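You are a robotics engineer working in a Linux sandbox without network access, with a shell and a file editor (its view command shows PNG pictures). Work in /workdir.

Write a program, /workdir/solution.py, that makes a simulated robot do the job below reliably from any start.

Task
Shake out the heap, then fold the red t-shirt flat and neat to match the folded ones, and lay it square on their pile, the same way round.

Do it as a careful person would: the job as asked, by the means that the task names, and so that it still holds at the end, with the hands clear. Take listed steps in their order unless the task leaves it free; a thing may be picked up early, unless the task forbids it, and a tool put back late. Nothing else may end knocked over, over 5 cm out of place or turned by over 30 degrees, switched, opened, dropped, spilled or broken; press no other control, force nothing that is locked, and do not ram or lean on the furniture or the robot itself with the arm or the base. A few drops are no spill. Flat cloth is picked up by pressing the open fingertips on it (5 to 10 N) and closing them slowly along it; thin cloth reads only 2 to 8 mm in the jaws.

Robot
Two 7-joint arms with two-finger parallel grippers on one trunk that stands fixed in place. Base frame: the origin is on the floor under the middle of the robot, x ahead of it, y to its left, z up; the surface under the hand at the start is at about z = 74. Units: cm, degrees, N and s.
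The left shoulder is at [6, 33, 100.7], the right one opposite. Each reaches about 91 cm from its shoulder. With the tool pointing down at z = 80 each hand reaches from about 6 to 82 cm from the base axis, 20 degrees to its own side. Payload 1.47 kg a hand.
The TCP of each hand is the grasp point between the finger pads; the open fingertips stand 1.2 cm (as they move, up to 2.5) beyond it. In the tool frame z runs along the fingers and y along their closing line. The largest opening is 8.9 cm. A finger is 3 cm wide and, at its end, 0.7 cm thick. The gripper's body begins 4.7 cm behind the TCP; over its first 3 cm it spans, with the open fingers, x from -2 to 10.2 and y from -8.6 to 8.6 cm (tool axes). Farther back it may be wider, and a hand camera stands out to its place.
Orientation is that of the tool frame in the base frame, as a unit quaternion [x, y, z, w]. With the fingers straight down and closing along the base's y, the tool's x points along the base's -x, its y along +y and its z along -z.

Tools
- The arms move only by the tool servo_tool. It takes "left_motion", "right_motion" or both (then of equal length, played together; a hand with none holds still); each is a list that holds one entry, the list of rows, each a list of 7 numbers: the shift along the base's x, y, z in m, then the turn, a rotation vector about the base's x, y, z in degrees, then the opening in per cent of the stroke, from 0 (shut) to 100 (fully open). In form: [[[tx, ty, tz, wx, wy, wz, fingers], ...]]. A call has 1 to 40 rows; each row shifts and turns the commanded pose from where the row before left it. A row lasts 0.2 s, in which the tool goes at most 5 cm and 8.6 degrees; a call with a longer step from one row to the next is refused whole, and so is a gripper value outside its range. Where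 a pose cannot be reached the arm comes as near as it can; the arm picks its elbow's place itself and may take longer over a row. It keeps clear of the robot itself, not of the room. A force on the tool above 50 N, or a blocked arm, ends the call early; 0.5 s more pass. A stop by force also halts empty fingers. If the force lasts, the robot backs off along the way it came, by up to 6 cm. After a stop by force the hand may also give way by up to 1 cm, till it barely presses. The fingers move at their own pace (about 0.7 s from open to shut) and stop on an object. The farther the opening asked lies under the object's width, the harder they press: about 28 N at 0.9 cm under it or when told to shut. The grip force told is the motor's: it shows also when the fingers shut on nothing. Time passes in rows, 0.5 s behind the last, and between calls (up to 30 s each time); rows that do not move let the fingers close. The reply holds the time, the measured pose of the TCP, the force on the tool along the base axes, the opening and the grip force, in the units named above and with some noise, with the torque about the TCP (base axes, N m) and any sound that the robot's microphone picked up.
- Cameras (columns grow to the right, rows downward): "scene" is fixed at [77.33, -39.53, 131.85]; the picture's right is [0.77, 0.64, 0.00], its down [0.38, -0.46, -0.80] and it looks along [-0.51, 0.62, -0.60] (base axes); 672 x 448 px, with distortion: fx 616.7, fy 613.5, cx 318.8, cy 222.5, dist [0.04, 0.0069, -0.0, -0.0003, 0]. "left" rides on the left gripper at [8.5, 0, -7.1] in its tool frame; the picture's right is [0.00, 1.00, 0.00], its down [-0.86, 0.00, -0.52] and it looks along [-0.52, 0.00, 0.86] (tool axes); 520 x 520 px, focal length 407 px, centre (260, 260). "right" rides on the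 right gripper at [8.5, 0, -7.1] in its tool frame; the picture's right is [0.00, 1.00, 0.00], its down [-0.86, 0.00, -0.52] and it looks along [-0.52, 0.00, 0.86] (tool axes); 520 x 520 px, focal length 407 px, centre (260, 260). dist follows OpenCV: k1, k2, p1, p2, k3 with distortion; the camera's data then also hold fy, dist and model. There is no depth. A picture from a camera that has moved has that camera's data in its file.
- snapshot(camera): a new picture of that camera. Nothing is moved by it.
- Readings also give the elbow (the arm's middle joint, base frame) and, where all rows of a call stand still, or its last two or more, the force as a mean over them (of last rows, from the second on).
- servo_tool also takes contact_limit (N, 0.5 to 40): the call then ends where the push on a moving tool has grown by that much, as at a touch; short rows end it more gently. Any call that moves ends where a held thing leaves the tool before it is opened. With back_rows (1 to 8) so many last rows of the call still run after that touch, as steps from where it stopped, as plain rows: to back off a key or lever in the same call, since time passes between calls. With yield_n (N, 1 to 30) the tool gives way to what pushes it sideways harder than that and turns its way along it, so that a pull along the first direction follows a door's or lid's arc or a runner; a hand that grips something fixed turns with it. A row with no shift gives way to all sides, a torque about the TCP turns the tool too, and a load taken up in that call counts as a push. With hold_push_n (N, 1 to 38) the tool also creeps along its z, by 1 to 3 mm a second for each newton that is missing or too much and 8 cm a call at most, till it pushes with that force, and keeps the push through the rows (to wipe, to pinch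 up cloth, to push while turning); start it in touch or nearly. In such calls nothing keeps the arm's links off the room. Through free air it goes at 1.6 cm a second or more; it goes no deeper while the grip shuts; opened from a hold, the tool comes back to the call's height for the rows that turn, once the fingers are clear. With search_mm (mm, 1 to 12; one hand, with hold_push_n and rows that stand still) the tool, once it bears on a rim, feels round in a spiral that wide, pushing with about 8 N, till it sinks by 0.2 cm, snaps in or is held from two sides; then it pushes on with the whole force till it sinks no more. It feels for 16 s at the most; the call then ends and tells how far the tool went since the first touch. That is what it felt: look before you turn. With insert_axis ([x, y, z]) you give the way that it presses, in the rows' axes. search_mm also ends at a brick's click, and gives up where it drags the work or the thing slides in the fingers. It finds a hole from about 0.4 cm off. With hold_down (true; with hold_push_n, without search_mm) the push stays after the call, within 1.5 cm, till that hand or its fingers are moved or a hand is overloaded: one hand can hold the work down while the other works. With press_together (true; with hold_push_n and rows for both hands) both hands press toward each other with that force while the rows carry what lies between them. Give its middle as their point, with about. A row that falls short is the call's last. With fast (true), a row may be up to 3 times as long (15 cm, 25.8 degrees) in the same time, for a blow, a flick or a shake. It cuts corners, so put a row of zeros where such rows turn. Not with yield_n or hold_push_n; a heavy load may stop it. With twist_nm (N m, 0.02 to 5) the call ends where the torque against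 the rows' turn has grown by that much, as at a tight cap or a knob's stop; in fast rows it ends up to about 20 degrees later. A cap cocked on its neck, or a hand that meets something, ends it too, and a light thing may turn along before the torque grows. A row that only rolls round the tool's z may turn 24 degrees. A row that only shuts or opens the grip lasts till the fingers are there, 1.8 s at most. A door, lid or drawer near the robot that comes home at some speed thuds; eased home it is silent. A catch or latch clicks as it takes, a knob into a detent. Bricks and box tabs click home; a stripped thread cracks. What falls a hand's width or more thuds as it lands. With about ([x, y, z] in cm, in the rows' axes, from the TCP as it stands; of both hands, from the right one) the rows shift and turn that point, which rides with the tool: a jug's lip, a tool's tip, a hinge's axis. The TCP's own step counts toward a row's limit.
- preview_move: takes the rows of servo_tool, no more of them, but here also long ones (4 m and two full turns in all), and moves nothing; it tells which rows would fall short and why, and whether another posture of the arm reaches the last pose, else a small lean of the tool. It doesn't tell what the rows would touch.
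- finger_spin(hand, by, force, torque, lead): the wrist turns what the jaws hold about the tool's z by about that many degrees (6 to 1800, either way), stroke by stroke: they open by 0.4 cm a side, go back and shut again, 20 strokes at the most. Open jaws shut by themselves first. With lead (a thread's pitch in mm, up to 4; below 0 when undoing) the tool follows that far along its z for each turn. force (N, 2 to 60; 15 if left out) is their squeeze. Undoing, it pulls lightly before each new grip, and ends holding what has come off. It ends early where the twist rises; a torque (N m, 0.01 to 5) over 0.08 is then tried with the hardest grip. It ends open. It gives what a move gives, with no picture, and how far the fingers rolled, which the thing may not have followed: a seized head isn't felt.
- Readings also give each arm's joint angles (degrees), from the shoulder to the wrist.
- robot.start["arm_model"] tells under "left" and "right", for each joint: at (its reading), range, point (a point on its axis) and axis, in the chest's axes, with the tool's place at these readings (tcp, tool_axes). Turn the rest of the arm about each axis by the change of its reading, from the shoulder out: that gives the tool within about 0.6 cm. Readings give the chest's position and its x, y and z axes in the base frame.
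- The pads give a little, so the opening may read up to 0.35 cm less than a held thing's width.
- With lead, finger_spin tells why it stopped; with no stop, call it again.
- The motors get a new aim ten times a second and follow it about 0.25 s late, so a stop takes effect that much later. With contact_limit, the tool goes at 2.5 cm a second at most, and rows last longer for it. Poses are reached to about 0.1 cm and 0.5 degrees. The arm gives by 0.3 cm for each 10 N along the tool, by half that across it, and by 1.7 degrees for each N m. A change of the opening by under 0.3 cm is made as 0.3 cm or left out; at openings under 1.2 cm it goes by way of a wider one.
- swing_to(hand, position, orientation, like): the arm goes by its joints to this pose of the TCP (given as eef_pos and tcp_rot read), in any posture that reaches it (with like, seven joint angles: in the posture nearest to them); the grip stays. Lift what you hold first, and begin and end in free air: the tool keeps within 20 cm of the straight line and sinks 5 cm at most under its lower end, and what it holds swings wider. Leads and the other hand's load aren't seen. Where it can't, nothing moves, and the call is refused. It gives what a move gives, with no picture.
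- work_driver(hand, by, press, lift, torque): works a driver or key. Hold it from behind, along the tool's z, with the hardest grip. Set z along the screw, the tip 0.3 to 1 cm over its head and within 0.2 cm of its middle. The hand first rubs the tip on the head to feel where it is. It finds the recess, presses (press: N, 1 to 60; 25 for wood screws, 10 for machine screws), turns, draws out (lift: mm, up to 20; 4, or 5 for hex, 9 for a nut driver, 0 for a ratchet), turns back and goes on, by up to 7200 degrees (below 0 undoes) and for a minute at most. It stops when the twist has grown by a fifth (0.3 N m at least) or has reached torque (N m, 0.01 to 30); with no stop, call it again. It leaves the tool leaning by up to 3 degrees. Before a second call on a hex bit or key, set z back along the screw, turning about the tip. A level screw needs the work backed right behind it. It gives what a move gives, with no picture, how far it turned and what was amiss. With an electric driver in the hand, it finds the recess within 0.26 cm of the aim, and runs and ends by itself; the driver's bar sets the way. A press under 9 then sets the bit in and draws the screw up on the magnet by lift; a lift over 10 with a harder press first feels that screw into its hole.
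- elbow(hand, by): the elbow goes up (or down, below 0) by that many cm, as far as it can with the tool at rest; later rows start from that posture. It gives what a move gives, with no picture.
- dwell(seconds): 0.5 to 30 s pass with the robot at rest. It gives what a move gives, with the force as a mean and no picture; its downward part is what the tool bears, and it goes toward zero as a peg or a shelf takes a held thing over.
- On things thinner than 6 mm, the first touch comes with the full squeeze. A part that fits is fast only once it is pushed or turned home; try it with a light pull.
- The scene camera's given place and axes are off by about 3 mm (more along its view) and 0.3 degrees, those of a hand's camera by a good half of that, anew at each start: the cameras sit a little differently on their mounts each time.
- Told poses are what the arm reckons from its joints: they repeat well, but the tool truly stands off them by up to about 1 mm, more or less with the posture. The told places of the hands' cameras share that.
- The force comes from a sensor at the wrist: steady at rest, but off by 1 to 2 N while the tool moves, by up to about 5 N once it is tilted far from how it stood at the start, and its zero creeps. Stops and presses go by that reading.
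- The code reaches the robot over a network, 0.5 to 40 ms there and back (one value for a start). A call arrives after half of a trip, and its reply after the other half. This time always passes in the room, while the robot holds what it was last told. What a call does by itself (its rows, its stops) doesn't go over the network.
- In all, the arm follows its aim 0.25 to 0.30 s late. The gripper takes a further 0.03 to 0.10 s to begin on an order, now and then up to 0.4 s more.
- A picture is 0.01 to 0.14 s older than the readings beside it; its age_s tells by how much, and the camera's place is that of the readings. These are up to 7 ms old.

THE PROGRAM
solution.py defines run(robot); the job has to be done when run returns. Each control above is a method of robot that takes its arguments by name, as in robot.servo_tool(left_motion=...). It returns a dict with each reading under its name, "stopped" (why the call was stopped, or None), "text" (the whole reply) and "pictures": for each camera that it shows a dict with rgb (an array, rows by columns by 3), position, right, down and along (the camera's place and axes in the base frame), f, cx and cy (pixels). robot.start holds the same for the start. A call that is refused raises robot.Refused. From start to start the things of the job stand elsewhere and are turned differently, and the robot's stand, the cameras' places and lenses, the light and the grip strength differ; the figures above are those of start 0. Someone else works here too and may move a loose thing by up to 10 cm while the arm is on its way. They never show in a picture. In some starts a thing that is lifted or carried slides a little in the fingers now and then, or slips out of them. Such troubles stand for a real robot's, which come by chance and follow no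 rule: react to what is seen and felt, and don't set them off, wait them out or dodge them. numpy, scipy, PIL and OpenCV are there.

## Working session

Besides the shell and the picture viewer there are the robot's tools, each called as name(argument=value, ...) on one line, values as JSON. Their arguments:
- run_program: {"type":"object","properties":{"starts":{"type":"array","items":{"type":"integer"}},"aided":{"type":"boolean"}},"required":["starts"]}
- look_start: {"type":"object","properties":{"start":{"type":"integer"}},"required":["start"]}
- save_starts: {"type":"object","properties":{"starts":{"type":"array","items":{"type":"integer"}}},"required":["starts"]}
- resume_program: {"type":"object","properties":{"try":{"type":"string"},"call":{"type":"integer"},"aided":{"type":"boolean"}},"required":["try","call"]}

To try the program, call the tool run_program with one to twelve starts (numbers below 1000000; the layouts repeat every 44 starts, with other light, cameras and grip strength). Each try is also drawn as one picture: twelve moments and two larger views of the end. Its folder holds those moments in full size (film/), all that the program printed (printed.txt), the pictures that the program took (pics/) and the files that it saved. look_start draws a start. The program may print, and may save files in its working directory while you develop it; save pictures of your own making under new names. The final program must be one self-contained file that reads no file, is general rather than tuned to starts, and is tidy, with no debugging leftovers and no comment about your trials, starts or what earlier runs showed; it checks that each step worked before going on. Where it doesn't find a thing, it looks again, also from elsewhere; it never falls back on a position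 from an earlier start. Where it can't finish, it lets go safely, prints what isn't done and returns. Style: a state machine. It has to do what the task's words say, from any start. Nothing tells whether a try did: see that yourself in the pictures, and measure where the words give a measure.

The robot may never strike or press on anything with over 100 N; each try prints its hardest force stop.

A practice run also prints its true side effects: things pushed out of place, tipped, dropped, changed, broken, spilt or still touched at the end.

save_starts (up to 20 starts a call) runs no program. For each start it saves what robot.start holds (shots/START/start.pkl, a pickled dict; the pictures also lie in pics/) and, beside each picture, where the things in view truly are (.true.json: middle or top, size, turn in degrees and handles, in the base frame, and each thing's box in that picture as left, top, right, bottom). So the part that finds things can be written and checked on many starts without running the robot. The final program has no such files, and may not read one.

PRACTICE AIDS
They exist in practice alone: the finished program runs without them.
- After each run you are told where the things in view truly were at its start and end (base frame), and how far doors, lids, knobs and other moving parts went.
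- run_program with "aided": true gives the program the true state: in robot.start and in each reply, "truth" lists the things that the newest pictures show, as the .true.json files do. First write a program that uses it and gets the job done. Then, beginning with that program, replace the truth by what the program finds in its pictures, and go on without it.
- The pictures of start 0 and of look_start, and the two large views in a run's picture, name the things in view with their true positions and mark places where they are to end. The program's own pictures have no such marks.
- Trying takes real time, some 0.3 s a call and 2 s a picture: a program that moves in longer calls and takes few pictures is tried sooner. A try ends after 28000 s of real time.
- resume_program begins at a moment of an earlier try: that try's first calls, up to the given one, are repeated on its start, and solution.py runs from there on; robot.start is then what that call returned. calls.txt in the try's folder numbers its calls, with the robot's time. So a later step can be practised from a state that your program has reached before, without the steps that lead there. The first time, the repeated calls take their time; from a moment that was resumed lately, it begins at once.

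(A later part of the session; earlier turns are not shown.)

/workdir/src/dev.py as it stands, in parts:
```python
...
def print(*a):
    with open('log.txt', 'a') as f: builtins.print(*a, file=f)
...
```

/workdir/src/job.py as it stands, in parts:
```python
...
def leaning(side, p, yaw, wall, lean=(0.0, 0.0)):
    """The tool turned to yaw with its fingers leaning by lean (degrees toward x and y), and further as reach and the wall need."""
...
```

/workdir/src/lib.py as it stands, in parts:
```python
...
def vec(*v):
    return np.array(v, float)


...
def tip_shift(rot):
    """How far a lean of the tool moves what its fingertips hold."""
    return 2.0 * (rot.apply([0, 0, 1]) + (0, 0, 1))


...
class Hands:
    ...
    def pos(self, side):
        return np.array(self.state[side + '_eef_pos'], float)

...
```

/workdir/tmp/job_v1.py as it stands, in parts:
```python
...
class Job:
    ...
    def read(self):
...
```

```bash
cd /workdir && sed -n 520,709p src/job.py; cat src/dev.py; cat src/main.py; cat build.sh; cat tmp/mkmain.py; cat tmp/mkres.py
```

```text
        span = self.tighten(26) - 3
        say('D span', round(span + 3, 1))
        self.carry_line([(x + 4, y, 132)], span)
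        self.shake(SIDES, 2)
        end = max(table.near + 3, 28)
        y = min(y, table.left - 6 - span / 2)
        self.carry_line([(end + 43, y, 120), (end + 6, y, 86), (end, y, 80)], span)
        self.let_go(SIDES)
        self.spreads = 0
        return 'spread'

    def spread(self):
        """Shakes the shirt by its shoulders and draws it up over the table's near edge."""
        table = self.table
        view = self.look()
        frame = view.open_shoulders()
        self.spreads += 1
        if not frame or abs(frame.angle) > 110 or self.spreads > 5:
            note(self, 'diag')
            return 'shake_out'
        span = self.hang_by_shoulders(view, frame, 0)
        edge, y = table.near, self.free_middle()
        start, end = max(edge - 6, 16), min(table.far - 14, 75)
        self.carry_line([(start, y, 140), (start, y, 118), (edge + 22, y, 110), (end - 8, y, 88), (end, y, 78)], span)
        self.let_go(SIDES)
        return 'fold_half'

    def turn_over(self):
        """Lays a shirt that shows its back down again a quarter turn round, with its other side up."""
        view = self.look()
        frame = view.open_shoulders()
        if not frame:
            return 'shake_out'
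        span = self.hang_by_shoulders(view, frame, 90)
        x, y = max(self.table.near + 21, 46), max(self.pile_edge() + 14, -8)
        self.swing_line(vec(42, y + 22, 134), span, vec(-1, 0))
        self.carry_line([(x - 4, y + 28, 112), (x - 4, y + 20, 104), (x, y, 78)], span, vec(-1, 0), step=3.0)
        self.let_go(SIDES)
        self.spreads = 0
        return 'spread'

    def fold_half(self):
        """Lifts the shirt by its sides at the waist, so that the hem falls in behind, and lays it down again."""
        table = self.table
        view = self.look()
        collar = view.open_shoulders()
        if VAR['flip'] and collar and not self.visits['turn_over']: note(self, 'flat'); return 'turn_over'  # dev
        if collar and abs(collar.angle) < 25 and view.shows_back(collar):
            note(self, 'flat')
            return 'turn_over'
        frame = collar and view.spread_shirt(collar, 0.75 + 0.25 * self.spreads)
        if not frame:
            note(self, 'flat')
            return 'spread'
        up, across = frame.up, perp(frame.up)
        middle = frame.world((WAIST, 0))
        low, high = view.lane(middle, across)
        spots = {'left': middle + (high - 2.0) * across, 'right': middle + (low + 2.0) * across}
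        note(self, 'flat', polys=[frame.world(SHIRT.corners)], spots=spots.values())
        middle, span = (spots['left'] + spots['right']) / 2, high - low - 3.5
        x, y = max(table.near + 3, 28), min(table.left - 26, 23)
        self.pinch({s: (spots[s], up) for s in SIDES}, later_turn=-frame.angle)
        self.carry_line([at(middle + 2 * up, 86), at(middle + 8 * up, 102), at(middle + 10 * up, 116)], span, across)
        self.swing_line(vec(x + 22, y, 126), span)
        span = self.tighten(5, 2.5) - 0.5
        print('H span', round(span, 1))
        self.shake(SIDES, 2, 9.0)
        if VAR['drop'] == 'H' and self.visits['fold_half'] == 1: self.let_go(['left']); raise Setback('test')  # dev
        start = min(x + 46, table.far - 9)
        self.carry_line([(start, y, 115)], span)
        self.carry_line([(start - 4, y, 106), (x + 10, y, 82), (x, y, 77.5)], span, lean={s: vec(25, 0) for s in SIDES})
        self.let_go(SIDES, 3.5)
        return 'draw_pile'

    def draw_pile(self):
        """Slides the pile to where both hands reach over it."""
        view = self.look(TABLE_Z + 0.7)
        note(self, 'halved')
        if not view.halved_shirt(self.slack()):
            return 'start_over'
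        self.pile = self.look_at_pile(self.pile)
        self.home = self.home or self.pile
        for y in range(-33, -46, -1):
            goal = Frame((max(self.table.near + 24, 47), y), -35)
            if not np.any(view.mask & polygon_mask(goal.world(FOLDED.corners), 3.5)):
                break
        if self.slide_pile(goal, loaded=False) > 5:
            raise Setback('the pile is not within reach')
        return 'fold_sides'

    def fold_sides(self):
        """Lifts the shirt by its right fold line and lays it on the pile to and fro, which turns both sides under."""
        if self.loaded:
            return 'check_stack'
        view = self.look(TABLE_Z + 0.7)
        frame = view.halved_shirt(self.slack() + 0.2)
        if not frame:
            return 'start_over'
        pile, up = self.pile, frame.up
        line = frame.world((0, -FOLD_WIDTH / 2))
        low, high = view.lane(line, up)
        ends = {'left': low + 2.0, 'right': high - 4.0}
        spots = {s: line + ends[s] * up for s in SIDES}
        middle, span = (spots['left'] + spots['right']) / 2, ends['right'] - ends['left'] + VAR['extra']
        note(self, 'half', polys=[frame.world(SHIRT.corners)], spots=spots.values())

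        def place(inward, height):
            along = (ends['left'] + ends['right'] - low) / 2
            return at(pile.world((along, inward - FOLD_WIDTH / 2)), PILE_Z + 0.2 + height)

        self.pinch({s: (spots[s], perp(up)) for s in SIDES}, later_turn=wrap(pile.angle - frame.angle))
        lean = {'left': vec(0, -25)}
        self.carry_line([at(middle + 2 * perp(up), 86), at(middle + 8 * perp(up), 104)], span, -up, lean=lean)
        if VAR['high']: self.carry_line([at(middle + 4 * perp(up), 122)], span, -up, lean=lean)  # dev
        self.swing_line(place(0, 55), span, -pile.up, lean)
        self.loaded = True
        there = (1, 52.5), (9, 49), (22, 38.5), (33, 29), (37, 27.5)
        back = (21, 25.5), (13, 18), (5, 7.5), (2.5, 4)
        there, back = VAR.get('there', there), VAR.get('back', back)  # dev
        self.carry_line([place(*p) for p in there], span, -pile.up, lean=lean, step=2.0)
        if VAR['drop'] == 'P' and self.visits['fold_sides'] == 1: self.let_go(['left']); raise Setback('test')  # dev
        self.carry_line([place(27, 27.5)], span, -pile.up)
        if VAR['film']: film(self)  # dev
        if VAR['peek']: return peek(self, place, span, pile)  # dev
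        self.carry_line([place(*p) for p in back], span, -pile.up, step=1.6)
        self.let_go(SIDES, 3.5)
        return 'check_stack'

    def check_stack(self):
        self.withdraw(['left'])
        view = View([self.picture_from_above(self.pile.origin)], self.table, None, PILE_Z + 2)
        packet_report(self, view)  # dev
        if VAR['drop'] == 'C' and self.visits['check_stack'] == 1: return 'start_over'  # dev
        if view.is_stacked(self.pile):
            return 'return_pile'
        if self.visits['check_stack'] < VAR['checks']:
            return 'start_over'
        self.faults.append('the shirt does not lie neatly on the pile')
        return 'return_pile'

    def start_over(self):
        """Takes the shirt off the pile and slides the pile back, which frees the table again."""
        if self.loaded:
            self.withdraw()
            self.pinch({'right': (self.pile.world((6, 3)), self.pile.up)}, floor=PILE_Z + 3.5)
            self.loaded = False
            self.raise_hands(['right'], 20)
            self.put_down()
        elif self.home:
            view = self.look()
            if np.any(view.mask & polygon_mask(self.pile.world(FOLDED.corners), 3.6)):
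                self.take_end(view, -np.abs(np.linalg.norm(view.points - self.pile.origin, axis=1) - 32))
                self.put_down()
        if self.home:
            self.withdraw()
            self.pile = self.look_at_pile(self.pile)
            self.slide_pile(self.home, loaded=False)
        return 'shake_out'

    def return_pile(self):
        if self.visits['return_pile'] > 1 or not self.loaded:
            self.withdraw()
            self.pile = self.look_at_pile(self.pile, PILE_Z + 1.2 * self.loaded)
        if self.slide_pile(self.home, self.loaded) > 4:
            raise Setback('the pile is not back in its place')
        return 'done'

    def give_up(self, state):
        if state == 'return_pile':
            self.faults.append('the pile is not back in its place')
            return 'done'
        self.faults.append('the shirt is not folded and stacked; stopped at ' + state.replace('_', ' '))
        return 'return_pile' if self.home else 'done'

    def run(self, state='survey'):
        while state != 'done':
            if self.visits[state] == self.MOST_VISITS:
                state = self.give_up(state)
                continue
            self.visits[state] += 1
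            if dev_state(self, state): return
            try:
                state = getattr(self, state)()
            except (Setback, self.hands.robot.Refused) as setback:
                say('SETBACK in', state, setback)
                if self.pile and self.put_down():
                    self.loaded = False
        self.withdraw()
        for fault in self.faults:
            say('Not done:', fault)

# ---- development only
import time, pickle
np.set_printoptions(precision=1, suppress=True, linewidth=220)
T0 = time.time()
import builtins
def print(*a):
    with open('log.txt', 'a') as f: builtins.print(*a, file=f)
def say(*a):
    print(*a); builtins.print(*a)
_call = Hands.call
_N = [0]
def _logged(self, name, **a):
    t = time.time(); c = self.state['clock']
    r = _call(self, name, **a)
    _N[0] += 1
    s = self.state
    if name == 'snapshot':
        print(f"#{_N[0]} snap {a['camera']}")
        pickle.dump({'pic': r['pictures'][a['camera']], 'truth': r.get('truth'), 'state': {k: v for k, v in s.items() if k not in ('pictures', 'text', 'arm_model')}}, open(f"s{_N[0]:03d}_{a['camera']}.pkl", 'wb'))
        return r
    n = max([len(v[0]) for k, v in a.items() if k.endswith('_motion')] or [0])
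    o = {k: v for k, v in a.items() if not k.endswith('_motion') and name == 'servo_tool'}
    print(f"#{_N[0]} {name[:5]} n={n} {o or ''} t={s['clock']} (+{s['clock']-c:.1f}, wall {time.time()-t:.0f}/{time.time()-T0:.0f})", 'STOP ' + str(r['stopped']) if r.get('stopped') else '')
    for h in SIDES:
        if h + '_motion' in a or a.get('hand') == h:
            print(f"     {h[0]} {self.pos(h)} F{self.force(h)} w{self.width(h)} j{np.round(s[h+'_joint angles']).astype(int)} e{np.round(s[h+'_elbow']).astype(int)}")
    known = ('clock', 'left_', 'right_', 'chest', 'left joints allow', 'right joints allow')
    extra = [l for l in r['text'].split('\n') if not l.startswith(known)]
    if extra: print('     TEXT', ' | '.join(extra)[:400])
    return r
Hands.call = _logged
def truth(h):
    for t in h.state.get('truth') or []:
        if 'work' in t['name']: return t
def tell(h, tag=''):
    t = truth(h)
    print('==', tag, *([] if t is None else ['H', t['own_corners'][:2], 'S', t['own_corners'][2:], 'N', t['neck'], 'open', t['lies_open'], 'top', t['top_z']]))
def save_map(name, colour):
    cv2.imwrite(f'{_N[0]:03d}_{name}.png', colour[::-1, ::-1, ::-1])
def snap(job, *cams):
    for c in cams: job.hands.picture(c)
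    tell(job.hands)
def note(job, name, polys=(), spots=(), colour=None):
    tell(job.hands, name)
    S = 2
    im = cv2.resize(job.view.colour if colour is None else colour, None, fx=S, fy=S, interpolation=cv2.INTER_CUBIC)
    px = lambda P: np.round(((np.atleast_2d(P) - (X0, Y0)) / CELL * S + (S - 1) / 2)[:, ::-1]).astype(int)
    for P in polys: cv2.polylines(im, [px(P)], True, (0, 255, 0), 1)
    for p in spots: cv2.circle(im, tuple(int(v) for v in px(p)[0]), 4, (0, 255, 255), -1)
    t = job.table
    i0, i1 = max(int((t.near - 8 - X0) * 8), 0), int((t.far + 2 - X0) * 8)
    j1 = int((t.left + 6 - Y0) * 8); j0 = max(j1 - (1080 if name.startswith('p') else 760), 0)
    save_map(name, im[i0:i1, j0:j1])
def side_views(job):
    h, pile = job.hands, job.pile
    p = at(pile.origin + (-12, 42), 97)
    h.follow({'left': [(p + vec(0, 0, 20), aim(-50, 60), STROKE), (p, aim(-75, 85), STROKE)]})
    pic = h.picture('left'); cv2.imwrite(f'{_N[0]:03d}_side.png', pic['rgb'][130:430, :, ::-1])
    h.follow({'left': [(p + vec(0, 0, 20), aim(-50, 60), STROKE)]})
    job.withdraw(['left'])
def packet_report(job, view):
    job.view = view; pile = job.pile
    L = np.array([view.lane(pile.world((0, v)), pile.up) for v in (11, 7, -7, -11)]); W = np.array([view.lane(pile.world((u, 0)), perp(pile.up)) for u in (-15, 0, 12)])
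    say('near', L[:, 0], 'far', L[:, 1], 'right', W[:, 0], 'left', W[:, 1], 'top', (truth(job.hands) or {}).get('top_z'))
    note(job, 'packet', polys=[pile.world(FOLDED.corners)])
    if VAR['side']: side_views(job)
def film(job):
    ims = [job.hands.picture(c)['rgb'][..., ::-1] for c in VAR['film']]
    cv2.imwrite(f'{_N[0]:03d}_film.png', np.hstack([cv2.resize(i, (i.shape[1] * 448 // i.shape[0], 448)) for i in ims]))
def peek(job, place, span, pile):
    for k, p in enumerate(VAR['peek']):
        job.carry_line([place(*q) for q in p], span, -pile.up, step=1.6); film(job)
    job.let_go(SIDES, 3.5)
    return 'check_stack'
VAR = dict(extra=0.3, high=0, peek=0, flip=0, drop=0, film=0, side=1, checks=3, most=99, stop=None)
def dev_state(job, state):
    print('STATE', state)
    return sum(job.visits.values()) > VAR['most'] or state == VAR['stop']

def run(robot):
    Job(robot).run()
#!/bin/bash
cd /workdir; cat src/lib.py src/job.py src/dev.py ${1:-src/main.py} > solution.py; python3 -c "import solution"; date
# mkmain.py "default dict" "{start: dict}"  -> tmp/main_v.py
import sys,pickle
base,per=eval(sys.argv[1]),eval(sys.argv[2])
sig={tuple(pickle.load(open(f'/workdir/shots/{k}/start.pkl','rb'))['left_eef_pos']):v for k,v in per.items()}
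open('/workdir/tmp/main_v.py','w').write(f'''
def run(robot):
    VAR.update({base!r})
    for k, v in {sig!r}.items():
        if np.abs(np.array(k) - robot.start['left_eef_pos']).max() < 0.06: VAR.update(v)
    import os; print('VAR', VAR, os.getcwd())
    Job(robot).run()
''')
# mkres.py "base VAR" "[(try, state, nth, VAR), ...]" -> tmp/main_v.py for the next resume calls, in this order; prints the call numbers
import sys,re,glob
base,items=eval(sys.argv[1]),eval(sys.argv[2])
first=max(int(d.split('/')[-1][:3]) for d in glob.glob('/workdir/runs/*_start*'))+1
plan={}
for k,(name,state,nth,var) in enumerate(items):
    t=open(f'/workdir/runs/{name}/log.txt').read()
    base_call=int((re.search(r'RESUMED (\d+)',t) or [0,0])[1])
    i=[m.start() for m in re.finditer('STATE '+state,t)][nth]
    head=t[:i]; call=int(re.findall(r'^#(\d+)',head,re.M)[-1])
    table=eval(re.search(r'table (\{.*\})',t)[1])
    piles=[tuple(map(float,p)) for p in re.findall(r'^pile \[ *(\S+) +(\S+?) *\] (\S+)',head,re.M)]
    plan[first+k]=(call,table,piles[0],piles[-1],var.pop('state',state),var,len(piles)>1)
    print(first+k,name,call)
open('/workdir/tmp/main_v.py','w').write(f'''
def run(robot):
    import os
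    call, table, home, pile, state, var, moved = {plan!r}[int(os.path.basename(os.getcwd())[:3])]
    VAR.update({base!r}); VAR.update(var); _N[0] = call
    job = Job(robot); job.table = Table.__new__(Table); vars(job.table).update(table)
    job.pile = Frame(pile[:2], pile[2]); job.home = Frame(home[:2], home[2]) if moved else None
    job.laid = Frame((min(table['far'] - 14, 77) + 7.3, job.free_middle()), 0)
    print('RESUMED', call, VAR); print('table', table)
    for p in ([home, pile] if moved else [pile]): print('pile', vec(*p[:2]), p[2])
    job.run(state)
''')
```

```bash
cd /workdir && ./build.sh >/dev/null 2>&1; diff runs/026_start7/solution.py solution.py | head -150; ls runs/026_start7 runs/026_start7/film; cat tmp/sheet.py tmp/rs.py tmp/t12.py
```

```text
56a57,61
> def tip_shift(rot):
>     """How far a lean of the tool moves what its fingertips hold."""
>     return 2.0 * (rot.apply([0, 0, 1]) + (0, 0, 1))
> 
> 
637c642,647
<         return vec(*p), leaning(side, vec(*p), yaw, self.table.far, lean)
---
>         """The pose that has the fingertips where those of an upright hand at p are."""
>         rot = leaning(side, vec(*p), yaw, self.table.far, lean)
>         return vec(*p) - tip_shift(rot), rot
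> 
>     def grip(self, side):
>         return self.hands.pos(side) + tip_shift(self.hands.rot(side))
683c693
<         return (self.hands.pos('left') - self.hands.pos('right'))[:2]
---
>         return (self.grip('left') - self.grip('right'))[:2]
692c702
<         start, angle = (hands.pos('left') + hands.pos('right')) / 2, heading(self.held_line())
---
>         start, angle = (self.grip('left') + self.grip('right')) / 2, heading(self.held_line())
705c715
<         self.carry({s: [self.hands.pos(s) + vec(0, 0, by)] for s in sides})
---
>         self.carry({s: [self.grip(s) + vec(0, 0, by)] for s in sides})
989c999
<         middle, span = (spots['left'] + spots['right']) / 2, ends['right'] - ends['left'] + 0.3
---
>         middle, span = (spots['left'] + spots['right']) / 2, ends['right'] - ends['left'] + VAR['extra']
998a1009
>         if VAR['high']: self.carry_line([at(middle + 4 * perp(up), 122)], span, -up, lean=lean)  # dev
1002a1014
>         there, back = VAR.get('there', there), VAR.get('back', back)  # dev
1005a1018,1019
>         if VAR['film']: film(self)  # dev
>         if VAR['peek']: return peek(self, place, span, pile)  # dev
1142c1156,1161
< VAR = dict(flip=0, drop=0, film=0, side=1, checks=3, most=99, stop=None)
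---
> def peek(job, place, span, pile):
>     for k, p in enumerate(VAR['peek']):
>         job.carry_line([place(*q) for q in p], span, -pile.up, step=1.6); film(job)
>     job.let_go(SIDES, 3.5)
>     return 'check_stack'
> VAR = dict(extra=0.3, high=0, peek=0, flip=0, drop=0, film=0, side=1, checks=3, most=99, stop=None)
1148,1151d1166
<     VAR.update({'most': 20})
<     for k, v in {(47.86, 23.68, 97.3): {'flip': 1}, (42.98, 17.19, 102.99): {'flip': 1}, (43.68, 15.22, 106.75): {'drop': 'H'}, (48.87, 21.53, 98.97): {'drop': 'P'}}.items():
<         if np.abs(np.array(k) - robot.start['left_eef_pos']).max() < 0.06: VAR.update(v)
<     import os; print('VAR', VAR, os.getcwd())
runs/026_start7:
004_pile.png
008_heap.png
019_tail.png
034_diag.png
051_flat.png
067_halved.png
069_pile.png
077_pile.png
084_pile.png
087_half.png
103_packet.png
105_side.png
115_pile.png
123_pile.png
calls.txt
film
film.png
log.txt
pics
printed.txt
s003_left.pkl
s004_right.pkl
s007_left.pkl
s008_right.pkl
s019_left.pkl
s033_left.pkl
s034_right.pkl
s050_left.pkl
s051_right.pkl
s066_left.pkl
s067_right.pkl
s069_right.pkl
s077_right.pkl
s084_right.pkl
s086_left.pkl
s087_right.pkl
s103_right.pkl
s105_left.pkl
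s115_right.pkl
s123_right.pkl
solution.py

runs/026_start7/film:
00_0s.png
01_20s.png
02_42s.png
03_57s.png
04_76s.png
05_99s.png
06_120s.png
07_147s.png
08_176s.png
09_200s.png
10_242s.png
11_284s.png
# contact sheet: sheet.py RUN kinds H W [starts...]; pictures of each start in time order, each start on new rows
import sys,glob,cv2,numpy as np,pickle,re,os
run,kinds,H,W=sys.argv[1],sys.argv[2].split(','),int(sys.argv[3]),int(sys.argv[4])
flow=os.environ.get('FLOW')
dirs=[f'/workdir/runs/{run}_start{k}' for k in sys.argv[5:]] or sorted(glob.glob(f'/workdir/runs/{run}_start*'),key=lambda d:int(d.split('start')[1]))
rows=[[]]
for d in dirs:
    fs=[]
    for k in kinds:
        if k.startswith('scene'): fs+=sorted(glob.glob(f'{d}/s*_scene.pkl'))[int(k[5:]):][:1]
        else: fs+=glob.glob(f'{d}/[0-9]*_{k}.png')
    if not flow and rows[-1]: rows.append([])
    for f in sorted(fs,key=lambda f:int(re.search(r'(\d+)_[a-z]+\.p',f)[1])):
        if f.endswith('pkl'): im=pickle.load(open(f,'rb'))['pic']['rgb'][...,::-1].copy()
        else:
            im=cv2.imread(f)
            if re.search('_p[a-z]+.png',f):
                g=(im[...,1]==255)&(im[...,2]==0); i,j=np.nonzero(g); ci,cj=int(i.mean()),int(j.mean())
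                im=np.pad(im,((220,220),(220,220),(0,0)))[ci+10:ci+430,cj+20:cj+420].copy()
        im=cv2.resize(im,(im.shape[1]*H//im.shape[0],H),interpolation=cv2.INTER_AREA)
        cv2.putText(im,d.split('start')[1]+' '+f.split('/')[-1][:-4],(3,14),0,0.5,(0,255,255),1)
        if sum(i.shape[1] for i in rows[-1])+im.shape[1]>W: rows.append([])
        rows[-1].append(im)
rows=[np.hstack(r) for r in rows if r]; w=max(r.shape[1] for r in rows)
cv2.imwrite('/workdir/tmp/m.png',np.vstack([np.pad(r,((0,0),(0,w-r.shape[1]),(0,0))) for r in rows]))
# rs.py H kinds runs... : one row per resumed run
import cv2,glob,numpy as np,sys,re
H=int(sys.argv[1]); rows=[]
for r in sys.argv[3:]:
    d=glob.glob(f'/workdir/runs/{int(r):03d}_start*')[0]; ims=[]
    for f in sorted(f for k in sys.argv[2].split(',') for f in glob.glob(f'{d}/[0-9]*_{k}.png')):
        im=cv2.imread(f)
        if f.endswith('packet.png'):
            g=(im[...,1]==255)&(im[...,2]==0); i,j=np.nonzero(g); ci,cj=int(i.mean()),int(j.mean())
            im=np.pad(im,((220,220),(220,220),(0,0)))[ci+10:ci+430,cj+20:cj+420].copy()
        im=cv2.resize(im,(im.shape[1]*H//im.shape[0],H),interpolation=cv2.INTER_AREA)
        cv2.putText(im,d.split('/')[-1].replace('start','')+' '+f.split('/')[-1][:-4],(3,14),0,0.5,(0,255,255),1); ims.append(im)
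    if ims: rows.append(np.hstack(ims))
w=max(r.shape[1] for r in rows)
cv2.imwrite('/workdir/tmp/m.png',np.vstack([np.pad(r,((0,0),(0,w-r.shape[1]),(0,0))) for r in rows]))
# the packet's true neck, corners and top in the frame of the pile as estimated before the last fold
import sys,glob,pickle,re,numpy as np
np.set_printoptions(precision=1,suppress=True,linewidth=200)
for d in sorted(sum([glob.glob(f'/workdir/runs/{int(r):03d}_start*') for r in sys.argv[1:]],[])):
    pk=sorted(glob.glob(d+'/*_packet.png'))
    if not pk: continue
    n=int(pk[-1].split('/')[-1][:3]); t=open(d+'/log.txt').read(); t=t[:t.index(f'#{n} snap')]
    est=np.array(re.findall(r'^pile \[ *(\S+) +(\S+?) *\] (\S+)',t,re.M)[-1],float)
    tr=pickle.load(open(f'{d}/s{n:03d}_right.pkl','rb'))['truth']
    if not tr: continue
    W=[x for x in tr if 'work' in x['name']][0]
    c=est[:2]; a=np.radians(est[2]); A=np.array([[np.cos(a),np.sin(a)],[-np.sin(a),np.cos(a)]])
    L=lambda p:(np.array(p)[...,:2]-c)@A.T
    C=L(W['corners']); C=C[np.lexsort((C[:,1]>0,C[:,0]>0))]
    print(d.split('/')[-1],est,'neck',L(W['neck']),'corners',C.ravel(),'top',W['top_z'],re.findall(r'length \S+',t)[-1])
```

```bash
cd /workdir && cp src/job.py tmp/job_v7_tip.py && cp src/lib.py tmp/lib_v7_tip.py && python3 - <<'E'
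import re
l=open('src/lib.py').read()
l=l.replace('''def tip_shift(rot):
    """How far a lean of the tool moves what its fingertips hold."""
    return 2.0 * (rot.apply([0, 0, 1]) + (0, 0, 1))


''','')
open('src/lib.py','w').write(l)
j=open('src/job.py').read()
j=j.replace('''        """The pose that has the fingertips where those of an upright hand at p are."""
        rot = leaning(side, vec(*p), yaw, self.table.far, lean)
        return vec(*p) - tip_shift(rot), rot

    def grip(self, side):
        return self.hands.pos(side) + tip_shift(self.hands.rot(side))
''','''        return vec(*p), leaning(side, vec(*p), yaw, self.table.far, lean)
''')
j=j.replace("(self.grip('left') - self.grip('right'))[:2]","(self.hands.pos('left') - self.hands.pos('right'))[:2]")
j=j.replace("(self.grip('left') + self.grip('right')) / 2","(hands.pos('left') + hands.pos('right')) / 2")
j=j.replace("[self.grip(s) + vec(0, 0, by)]","[self.hands.pos(s) + vec(0, 0, by)]")
open('src/job.py','w').write(j)
E
./build.sh; diff runs/026_start7/solution.py solution.py | grep -c . ; FLOW=1 python3 tmp/sheet.py 026 packet,side 290 1620 7 8 10 33 35 9 3 5
```

```text
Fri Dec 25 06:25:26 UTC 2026
25
```

View /workdir/tmp/m.png

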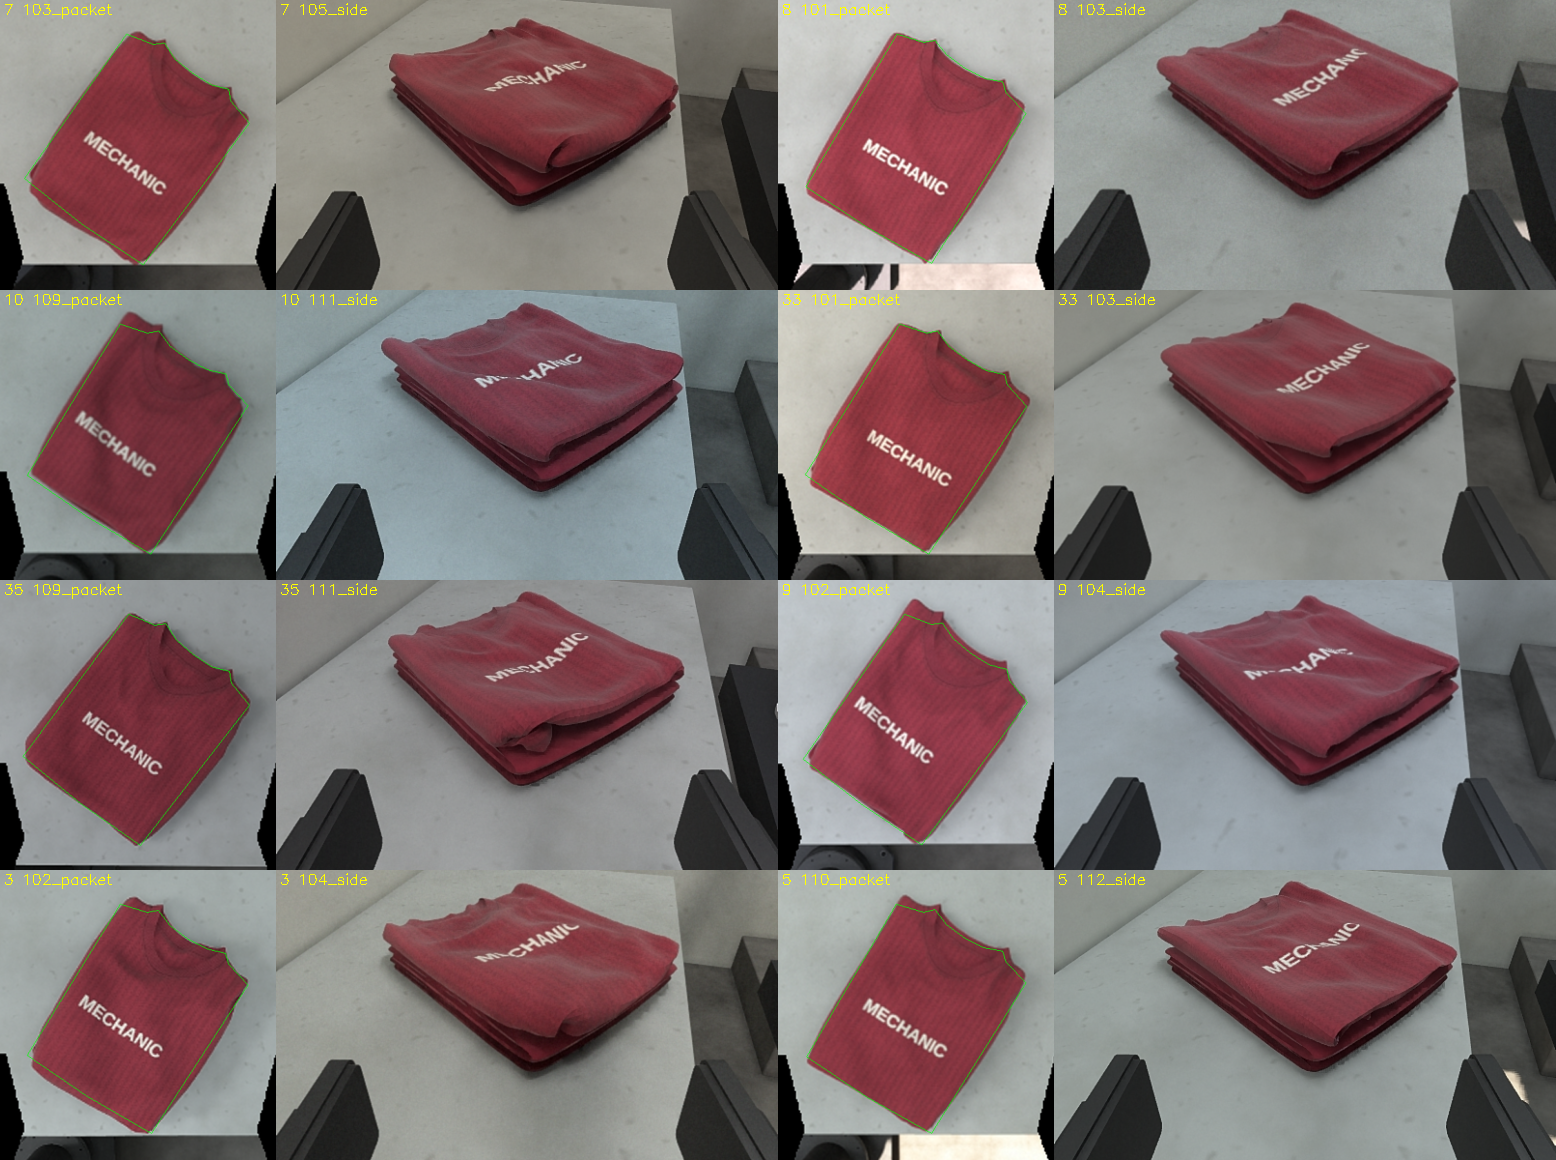

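```bash
cd /workdir && python3 - <<'E'
import pickle
d=pickle.load(open('runs/026_start7/s103_right.pkl','rb'))
for t in d['truth']: print(t)
d=pickle.load(open('runs/026_start7/s087_right.pkl','rb'))
for t in d['truth']: print(t)
E
cat runs/026_start7/printed.txt | tail -20; python3 tmp/t12.py 26; FLOW=1 python3 tmp/sheet.py 026 flat,half 290 1500 7 8 10 33 35 9 3 5
```

```text
{'name': 'red work t-shirt', 'centre': [46.1, -31.0, 79.3], 'corners': [[26.7, -33.3, 79.4], [52.2, -52.2, 80.2], [68.1, -31.0, 78.5], [39.7, -13.3, 80.7]], 'top_z': 82.6, 'own_corners': [[53.5, -37.6, 78.7], [54.4, -41.9, 78.1], [53.4, -32.5, 79.1], [45.7, -38.4, 78.0]], 'lies_open': 0.29, 'neck': [61.1, -42.3, 78.1]}
{'name': 'red work t-shirt', 'centre': [43.2, 23.0, 74.7], 'corners': [[26.9, 47.2, 74.9], [28.1, -1.8, 75.8], [54.4, -2.8, 75.4], [57.1, 47.4, 75.0]], 'top_z': 77.7, 'own_corners': [[56.7, 46.9, 74.2], [56.4, -0.2, 74.4], [47.5, -5.1, 74.1], [49.3, 49.6, 74.4]], 'lies_open': 0.51, 'neck': [61.2, 23.0, 74.2]}
D span 71.4
S [77.2 12.1] angle -2.4 taper 4.2 sides [-22.8  23.1] collar [-1.3  0.5] 5.7
H [62.8 23.4] 0 skew -0.4 length 36.1 sides [-24.6  23.6]
slid 2 [-0.7  0.2] -1
H [62.8 23.4] 0 skew -0.4 length 36.1 sides [-24.7  23.6]
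near [-18.6 -19.2 -18.2 -18.1] far [16.2 17.4 17.5 15.3] right [-13.2 -14.2 -13.2] left [13.  13.5 13.3] top 82.6
over 0.0 chest [-1.3 -0.1] -0.7
slid 2 [-0.3  0.2] 2
026_start10 [ 58.3 -32.9 -32.5] neck [16.1  0.1] corners [-16.  -13.9 -16.3  12.7  14.8 -12.3  16.7  13.5] top 82.0 length 35.1
026_start3 [ 53.5 -33.  -32.3] neck [15.8  0.2] corners [-17.5 -12.5 -18.   11.4  14.8 -13.3  16.4  13.1] top 82.5 length 36.2
026_start33 [ 52.9 -33.1 -32.8] neck [16.6 -0.3] corners [-17.5 -12.3 -17.6  11.6  15.9 -13.7  15.5  13.6] top 82.1 length 36.3
026_start35 [ 47.1 -32.6 -37.1] neck [16.1  0.1] corners [-18.1 -12.5 -15.2  14.2  15.  -13.1  14.6  14.2] top 83.3 length 35.6
026_start38 [ 48.  -33.4 -36.6] neck [15.6  0.8] corners [-17.8 -12.  -16.6  12.9  15.  -12.8  15.6  13.2] top 83.1 length 35.3
026_start5 [ 53.5 -32.9 -31.3] neck [16.9 -0.4] corners [-17.9 -12.3 -18.2  12.5  15.6 -12.4  16.2  13.7] top 81.4 length 36.0
026_start7 [ 47.8 -32.8 -36. ] neck [16.3  0.1] corners [-16.8 -12.8 -18.   11.   15.  -13.1  15.4  13.4] top 82.6 length 36.1
026_start8 [ 48.2 -33.3 -31.5] neck [16.2 -0.3] corners [-18.1 -12.6 -18.1  12.   15.3 -13.4  15.1  13.7] top 81.7 length 35.6
026_start9 [ 58.  -32.9 -35.8] neck [17.   1.3] corners [-17.  -12.8 -17.9  11.3  14.1 -13.4  17.5  13.9] top 81.9 length 36.1
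```

View /workdir/tmp/m.png

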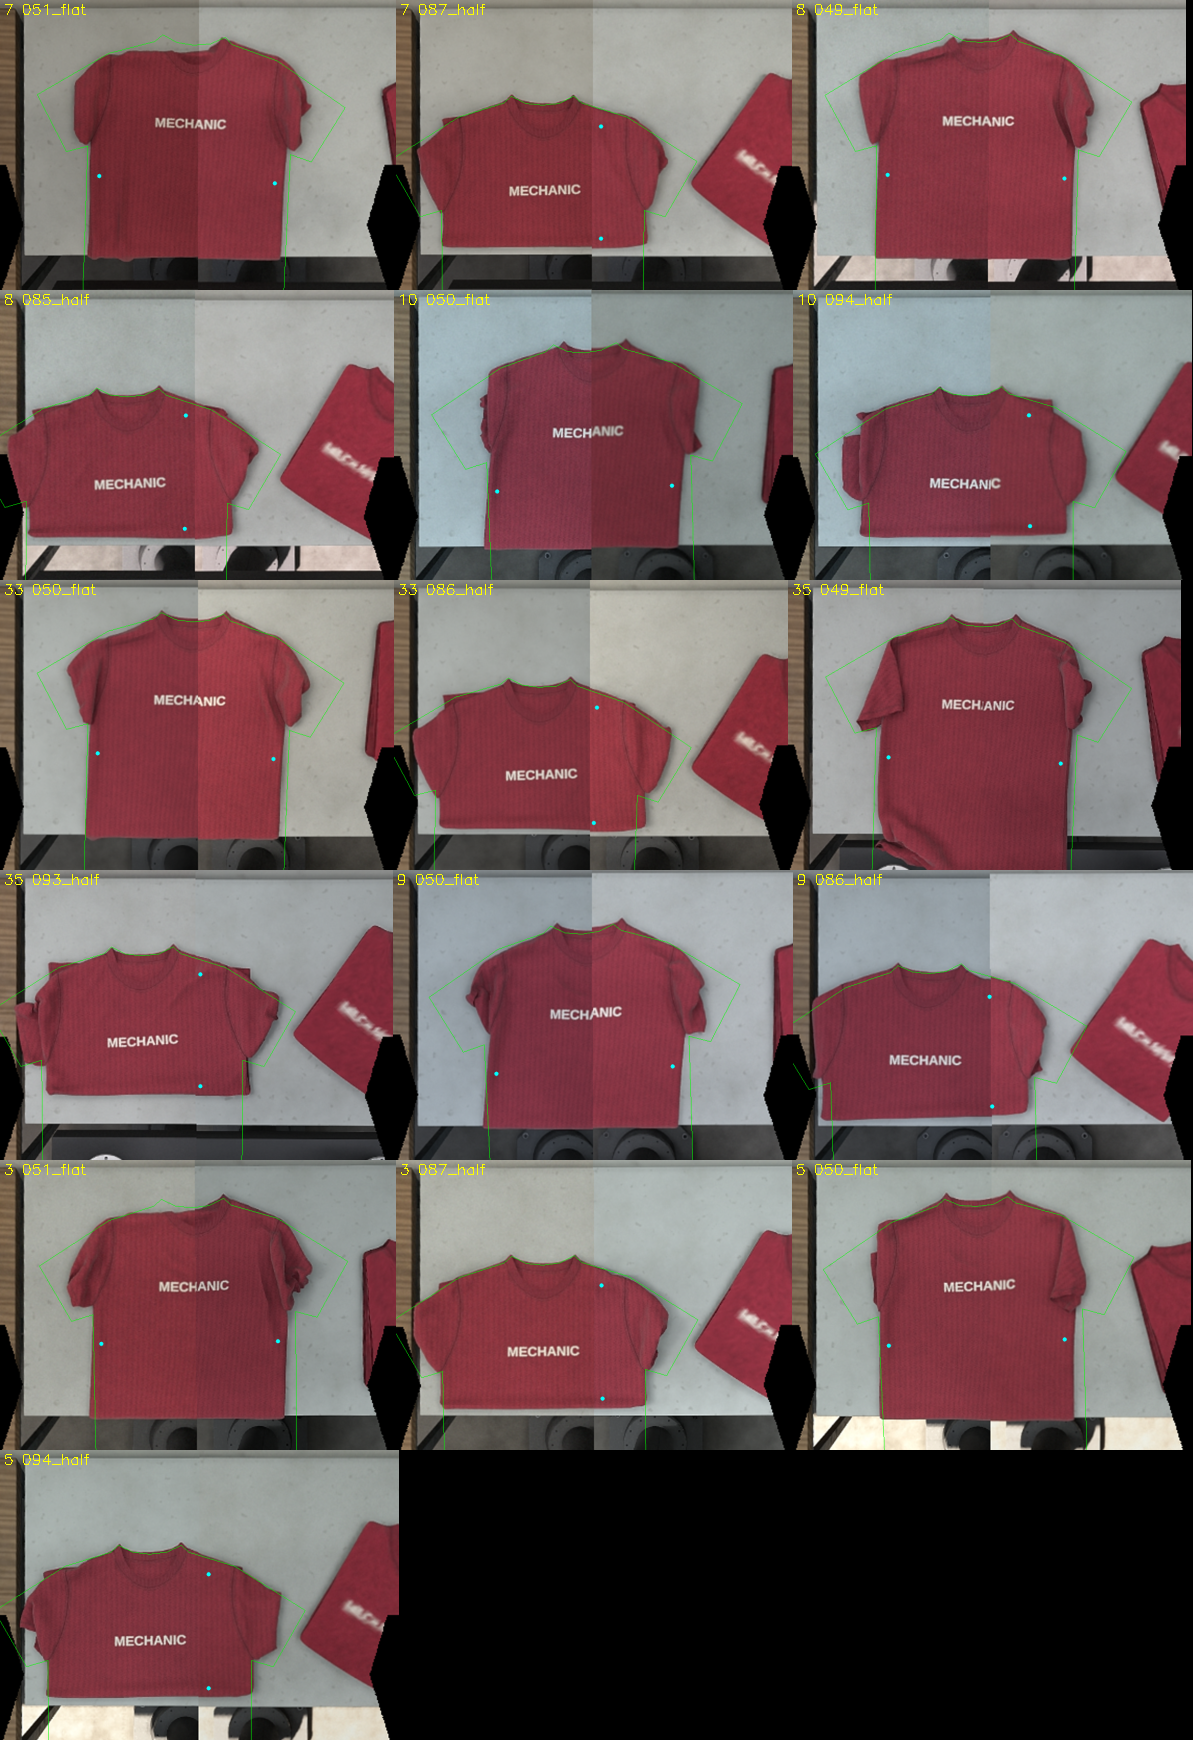

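```bash
cd /workdir && cat > tmp/t16.py <<'E'
# hem and sleeve corners before (shirt frame, shifted to pile u) and after the last fold (pile frame); grip widths
import sys,glob,pickle,re,numpy as np
np.set_printoptions(precision=1,suppress=True,linewidth=220)
def fr(c,a):
    a=np.radians(a); A=np.array([[np.cos(a),np.sin(a)],[-np.sin(a),np.cos(a)]])
    return lambda p:(np.array(p)[...,:2]-c)@A.T
for d in sorted(sum([glob.glob(f'/workdir/runs/{int(r):03d}_start*') for r in sys.argv[1:]],[])):
    pk=sorted(glob.glob(d+'/*_packet.png'))
    if not pk: continue
    n=int(pk[-1].split('/')[-1][:3]); t=open(d+'/log.txt').read(); t=t[:t.index(f'#{n} snap')]
    est=np.array(re.findall(r'^pile \[ *(\S+) +(\S+?) *\] (\S+)',t,re.M)[-1],float)
    W=lambda n:[x for x in pickle.load(open(f'{d}/s{n:03d}_right.pkl','rb'))['truth'] if 'work' in x['name']][0]
    m=int(sorted(glob.glob(d+'/*_half.png'))[-1].split('/')[-1][:3])
    H=np.array(re.findall(r'^H \[ *(\S+) +(\S+?) *\] (\S+)',t,re.M)[-1],float)
    a,b=W(m),W(n)
    seg=t[t.rindex('STATE fold_sides'):]
    wl=re.findall(r'     l .* w(\S+) ',seg); wr=re.findall(r'     r .* w(\S+) ',seg)
    print(d.split('/')[-1][4:],'H',(fr(H[:2],H[2])(a['own_corners'])+(17.9,0)).ravel(),a['top_z'],'P',fr(est[:2],est[2])(b['own_corners']).ravel(),b['top_z'],'wl',wl[-7],wl[-4],'wr',wr[-8],wr[-5])
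E
python3 tmp/t16.py 26; sed -n '/STATE fold_sides/,/STATE check/p' runs/026_start7/log.txt | cut -c1-170
```

```text
start10 H [ 11.7  27.   14.2 -19.5  -0.4 -22.9   6.8  27.8] 77.9 P [13.5 -0.9 13.1 -8.5  1.8  0.8  6.1 -7. ] 82.0 wl 0.61 0.53 wr 0.68 0.65
start3 H [ 11.7  25.1  10.6 -22.6   1.8 -26.7   4.1  27.6] 78.0 P [ 8.5 -1.5 10.4 -4.2  3.9  1.7  3.6 -7.1] 82.5 wl 0.59 0.41 wr 0.48 0.48
start33 H [ 12.7  21.8  12.1 -22.5   6.5 -29.6   2.2  25.9] 76.5 P [13.5  3.7 12.9 -5.4  5.7  4.5  1.4 -3.6] 82.1 wl 0.43 0.41 wr 0.67 0.65
start35 H [ 13.7  21.9  12.6 -24.2   4.7 -30.9   4.   28.5] 77.3 P [13.   5.2 11.7 -3.8  4.9  0.2  0.4 -4.6] 83.3 wl 0.53 3.48 wr 0.48 0.44
start38 H [ 13.6  21.4  12.6 -24.9   7.1 -30.2  -0.2  26.3] 78.1 P [12.3  2.2 12.8 -4.5  4.2  1.9  0.3 -5.6] 83.1 wl 0.44 3.54 wr 0.61 0.61
start5 H [ 11.4  25.4  12.6 -22.1   5.8 -28.5   0.5  30. ] 77.2 P [12.2  0.9 12.7 -6.6  4.9  3.7  4.5 -6.8] 81.4 wl 0.47 3.48 wr 0.73 0.68
start7 H [ 11.8  23.5  11.5 -23.6   2.6 -28.5   4.4  26.2] 77.7 P [ 7.4 -0.5 10.7 -3.5  4.4  3.5  1.6 -5.8] 82.6 wl 0.44 3.44 wr 0.48 0.48
start8 H [ 12.2  21.9  11.8 -24.7   4.4 -30.7   1.9  23.8] 77.7 P [13.6  4.4 12.9 -4.6  4.9  4.6  2.5 -4.7] 81.7 wl 0.44 3.51 wr 0.75 0.73
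start9 H [ 10.6  28.2  12.9 -18.5   3.  -22.6   6.1  27.8] 77.6 P [11.9 -1.1 12.5 -8.3  3.1  1.5  6.9 -7.9] 81.9 wl 0.52 0.52 wr 0.64 0.6
STATE fold_sides
#85 servo n=6  t=185.3 (+1.8, wall 2/1282) 
     l [ 41.5  30.7 133. ] F[-0.4  0.3 -0.2] w8.88 j[ -5 -40   5 107   3  73   0] e[ -9  31 126]
     r [ 41.5  -7.2 132.9] F[-0.1 -0.9 -0.7] w8.88 j[  8 -23  29  91 -13  77  37] e[ -1 -31 130]
#86 snap left
#87 snap right
collar [62.8 23.4] 0 share 1.0 print 27.4375
H [62.8 23.4] 0 skew -0.4 length 36.1 sides [-24.7  23.6]
== half H [[56.7, 46.9, 74.2], [56.4, -0.2, 74.4]] S [[47.5, -5.1, 74.1], [49.3, 49.6, 74.4]] N [61.2, 23.0, 74.2] open 0.51 top 77.7
#88 swing n=0  t=187.9 (+2.6, wall 3/1286) 
     l [28.4 17.4 94.3] F[ 0.  -0.2 -0.3] w8.88 j[ 83 -59 -36 158 -41  74  72] e[  6  56 119]
  stance left [28.7  9.4] 0 10
#89 swing n=0  t=189.8 (+1.9, wall 2/1288) 
     r [55.5  1.4 94.1] F[ 0.1 -0.3 -0.1] w8.88 j[35 27  0 85  0 68 35] e[ 21 -23 124]
  stance right [55.5  9.4] 0 0
#90 servo n=6  t=191.5 (+1.7, wall 6/1294) 
     l [28.3  9.4 77.4] F[-0.4 -0.4  0.3] w4.96 j[104  -8 -60 161 -44  20  84] e[ 11  33 130]
     r [55.5  9.4 77.2] F[ 0.1 -0.6 -0.3] w5.0 j[40 49  1 78 -1 53 41] e[ 25 -17 116]
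#91 servo n=4 {'hold_push_n': 7.0, 'insert_axis': [0, 0, -1]} t=192.8 (+1.3, wall 17/1311) 
     l [28.4  9.3 76.7] F[-1.3  2.3 11.4] w5.07 j[105  -4 -61 161 -40  17  81] e[ 10  31 130]
     r [55.5  9.5 76.8] F[-1.4 -1.6  6.3] w5.03 j[40 49  1 78 -1 53 41] e[ 26 -17 116]
#92 servo n=5 {'hold_push_n': 7.0, 'insert_axis': [0, 0, -1]} t=200.4 (+7.6, wall 113/1425) 
     l [28.4  9.3 77. ] F[-0.3  1.8  9.9] w0.85 j[104  -5 -60 161 -41  18  82] e[ 10  32 130]
     r [55.6  9.5 77. ] F[-1. -1.  7.] w0.55 j[40 49  1 78 -1 53 41] e[ 26 -17 116]
#93 servo n=8  t=202.7 (+2.3, wall 60/1485) 
     l [ 28.5  17.6 103.8] F[ 1.5 -0.4 -0.6] w0.48 j[ 77 -73 -39 150 -24  76  58] e[  3  60 113]
     r [ 55.5  17.3 103.4] F[-0.9 -1.5 -0.3] w0.48 j[44 31  2 70 -1 58 46] e[ 20 -19 123]
#94 servo n=16  t=207.2 (+4.5, wall 90/1574) 
     l [ 26.5 -34.7 132.8] F[ 0.9 -0.3 -1.2] w0.48 j[107  22 -51  65  40  46  19] e[  6  19 127]
     r [ 48.5 -50.4 132.9] F[ 0.   0.3 -1.4] w0.48 j[  7  -4 -26  66  -3  97  14] e[  9 -35 130]
#95 servo n=27  t=213.9 (+6.7, wall 131/1705) 
     l [ 48.2  -4.7 105.4] F[ 0.6 -0.6 -0.6] w0.44 j[ 90  10 -60 102  33  64 -16] e[ 11  25 129]
     r [ 70.  -20.8 105.4] F[-0.3 -0.6 -1. ] w0.48 j[ 22  27 -16  72   8  71  42] e[ 23 -28 125]
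#96 servo n=4  t=216.1 (+2.2, wall 38/1743) 
     l [ 42.4 -12.7 105.4] F[ 0.3 -0.6 -0.4] w0.44 j[ 88  32 -56  72  26  88   2] e[ 11  15 124]
     r [ 64.3 -28.6 105.2] F[-0.1 -0.1 -0.9] w0.48 j[ 17  23 -17  74   7  84  36] e[ 22 -30 126]
#97 servo n=23  t=221.2 (+5.1, wall 79/1822) 
     l [ 27.9 -32.5  82. ] F[1.1 0.3 1.8] w0.44 j[ 94  59 -42  64  38  67  20] e[  7   6 112]
     r [ 49.9 -48.5  81.9] F[0.6 0.4 0.9] w0.48 j[  4  13 -24 128   8  40  10] e[ 17 -34 128]
#98 servo n=2  t=222.6 (+1.4, wall 20/1842) 
     l [ 27.9 -32.6  82. ] F[ 0.  -0.8  0.3] w3.44 j[ 94  59 -42  64  38  67  20] e[  7   6 112]
     r [ 49.9 -48.5  82. ] F[ 0.2 -0.5 -0.3] w3.48 j[  4  13 -24 128   8  40  10] e[ 17 -34 128]
#99 servo n=3  t=223.9 (+1.3, wall 12/1854) 
     l [ 27.9 -32.4  94. ] F[ 0.1 -0.3  0. ] w3.44 j[ 92  54 -44  52  35  82  23] e[  9   7 115]
     r [ 49.9 -48.5  94. ] F[ 0.1 -0.8 -0.1] w3.48 j[  6   1 -25 121   0  59  16] e[ 11 -35 130]
STATE check_stack
```

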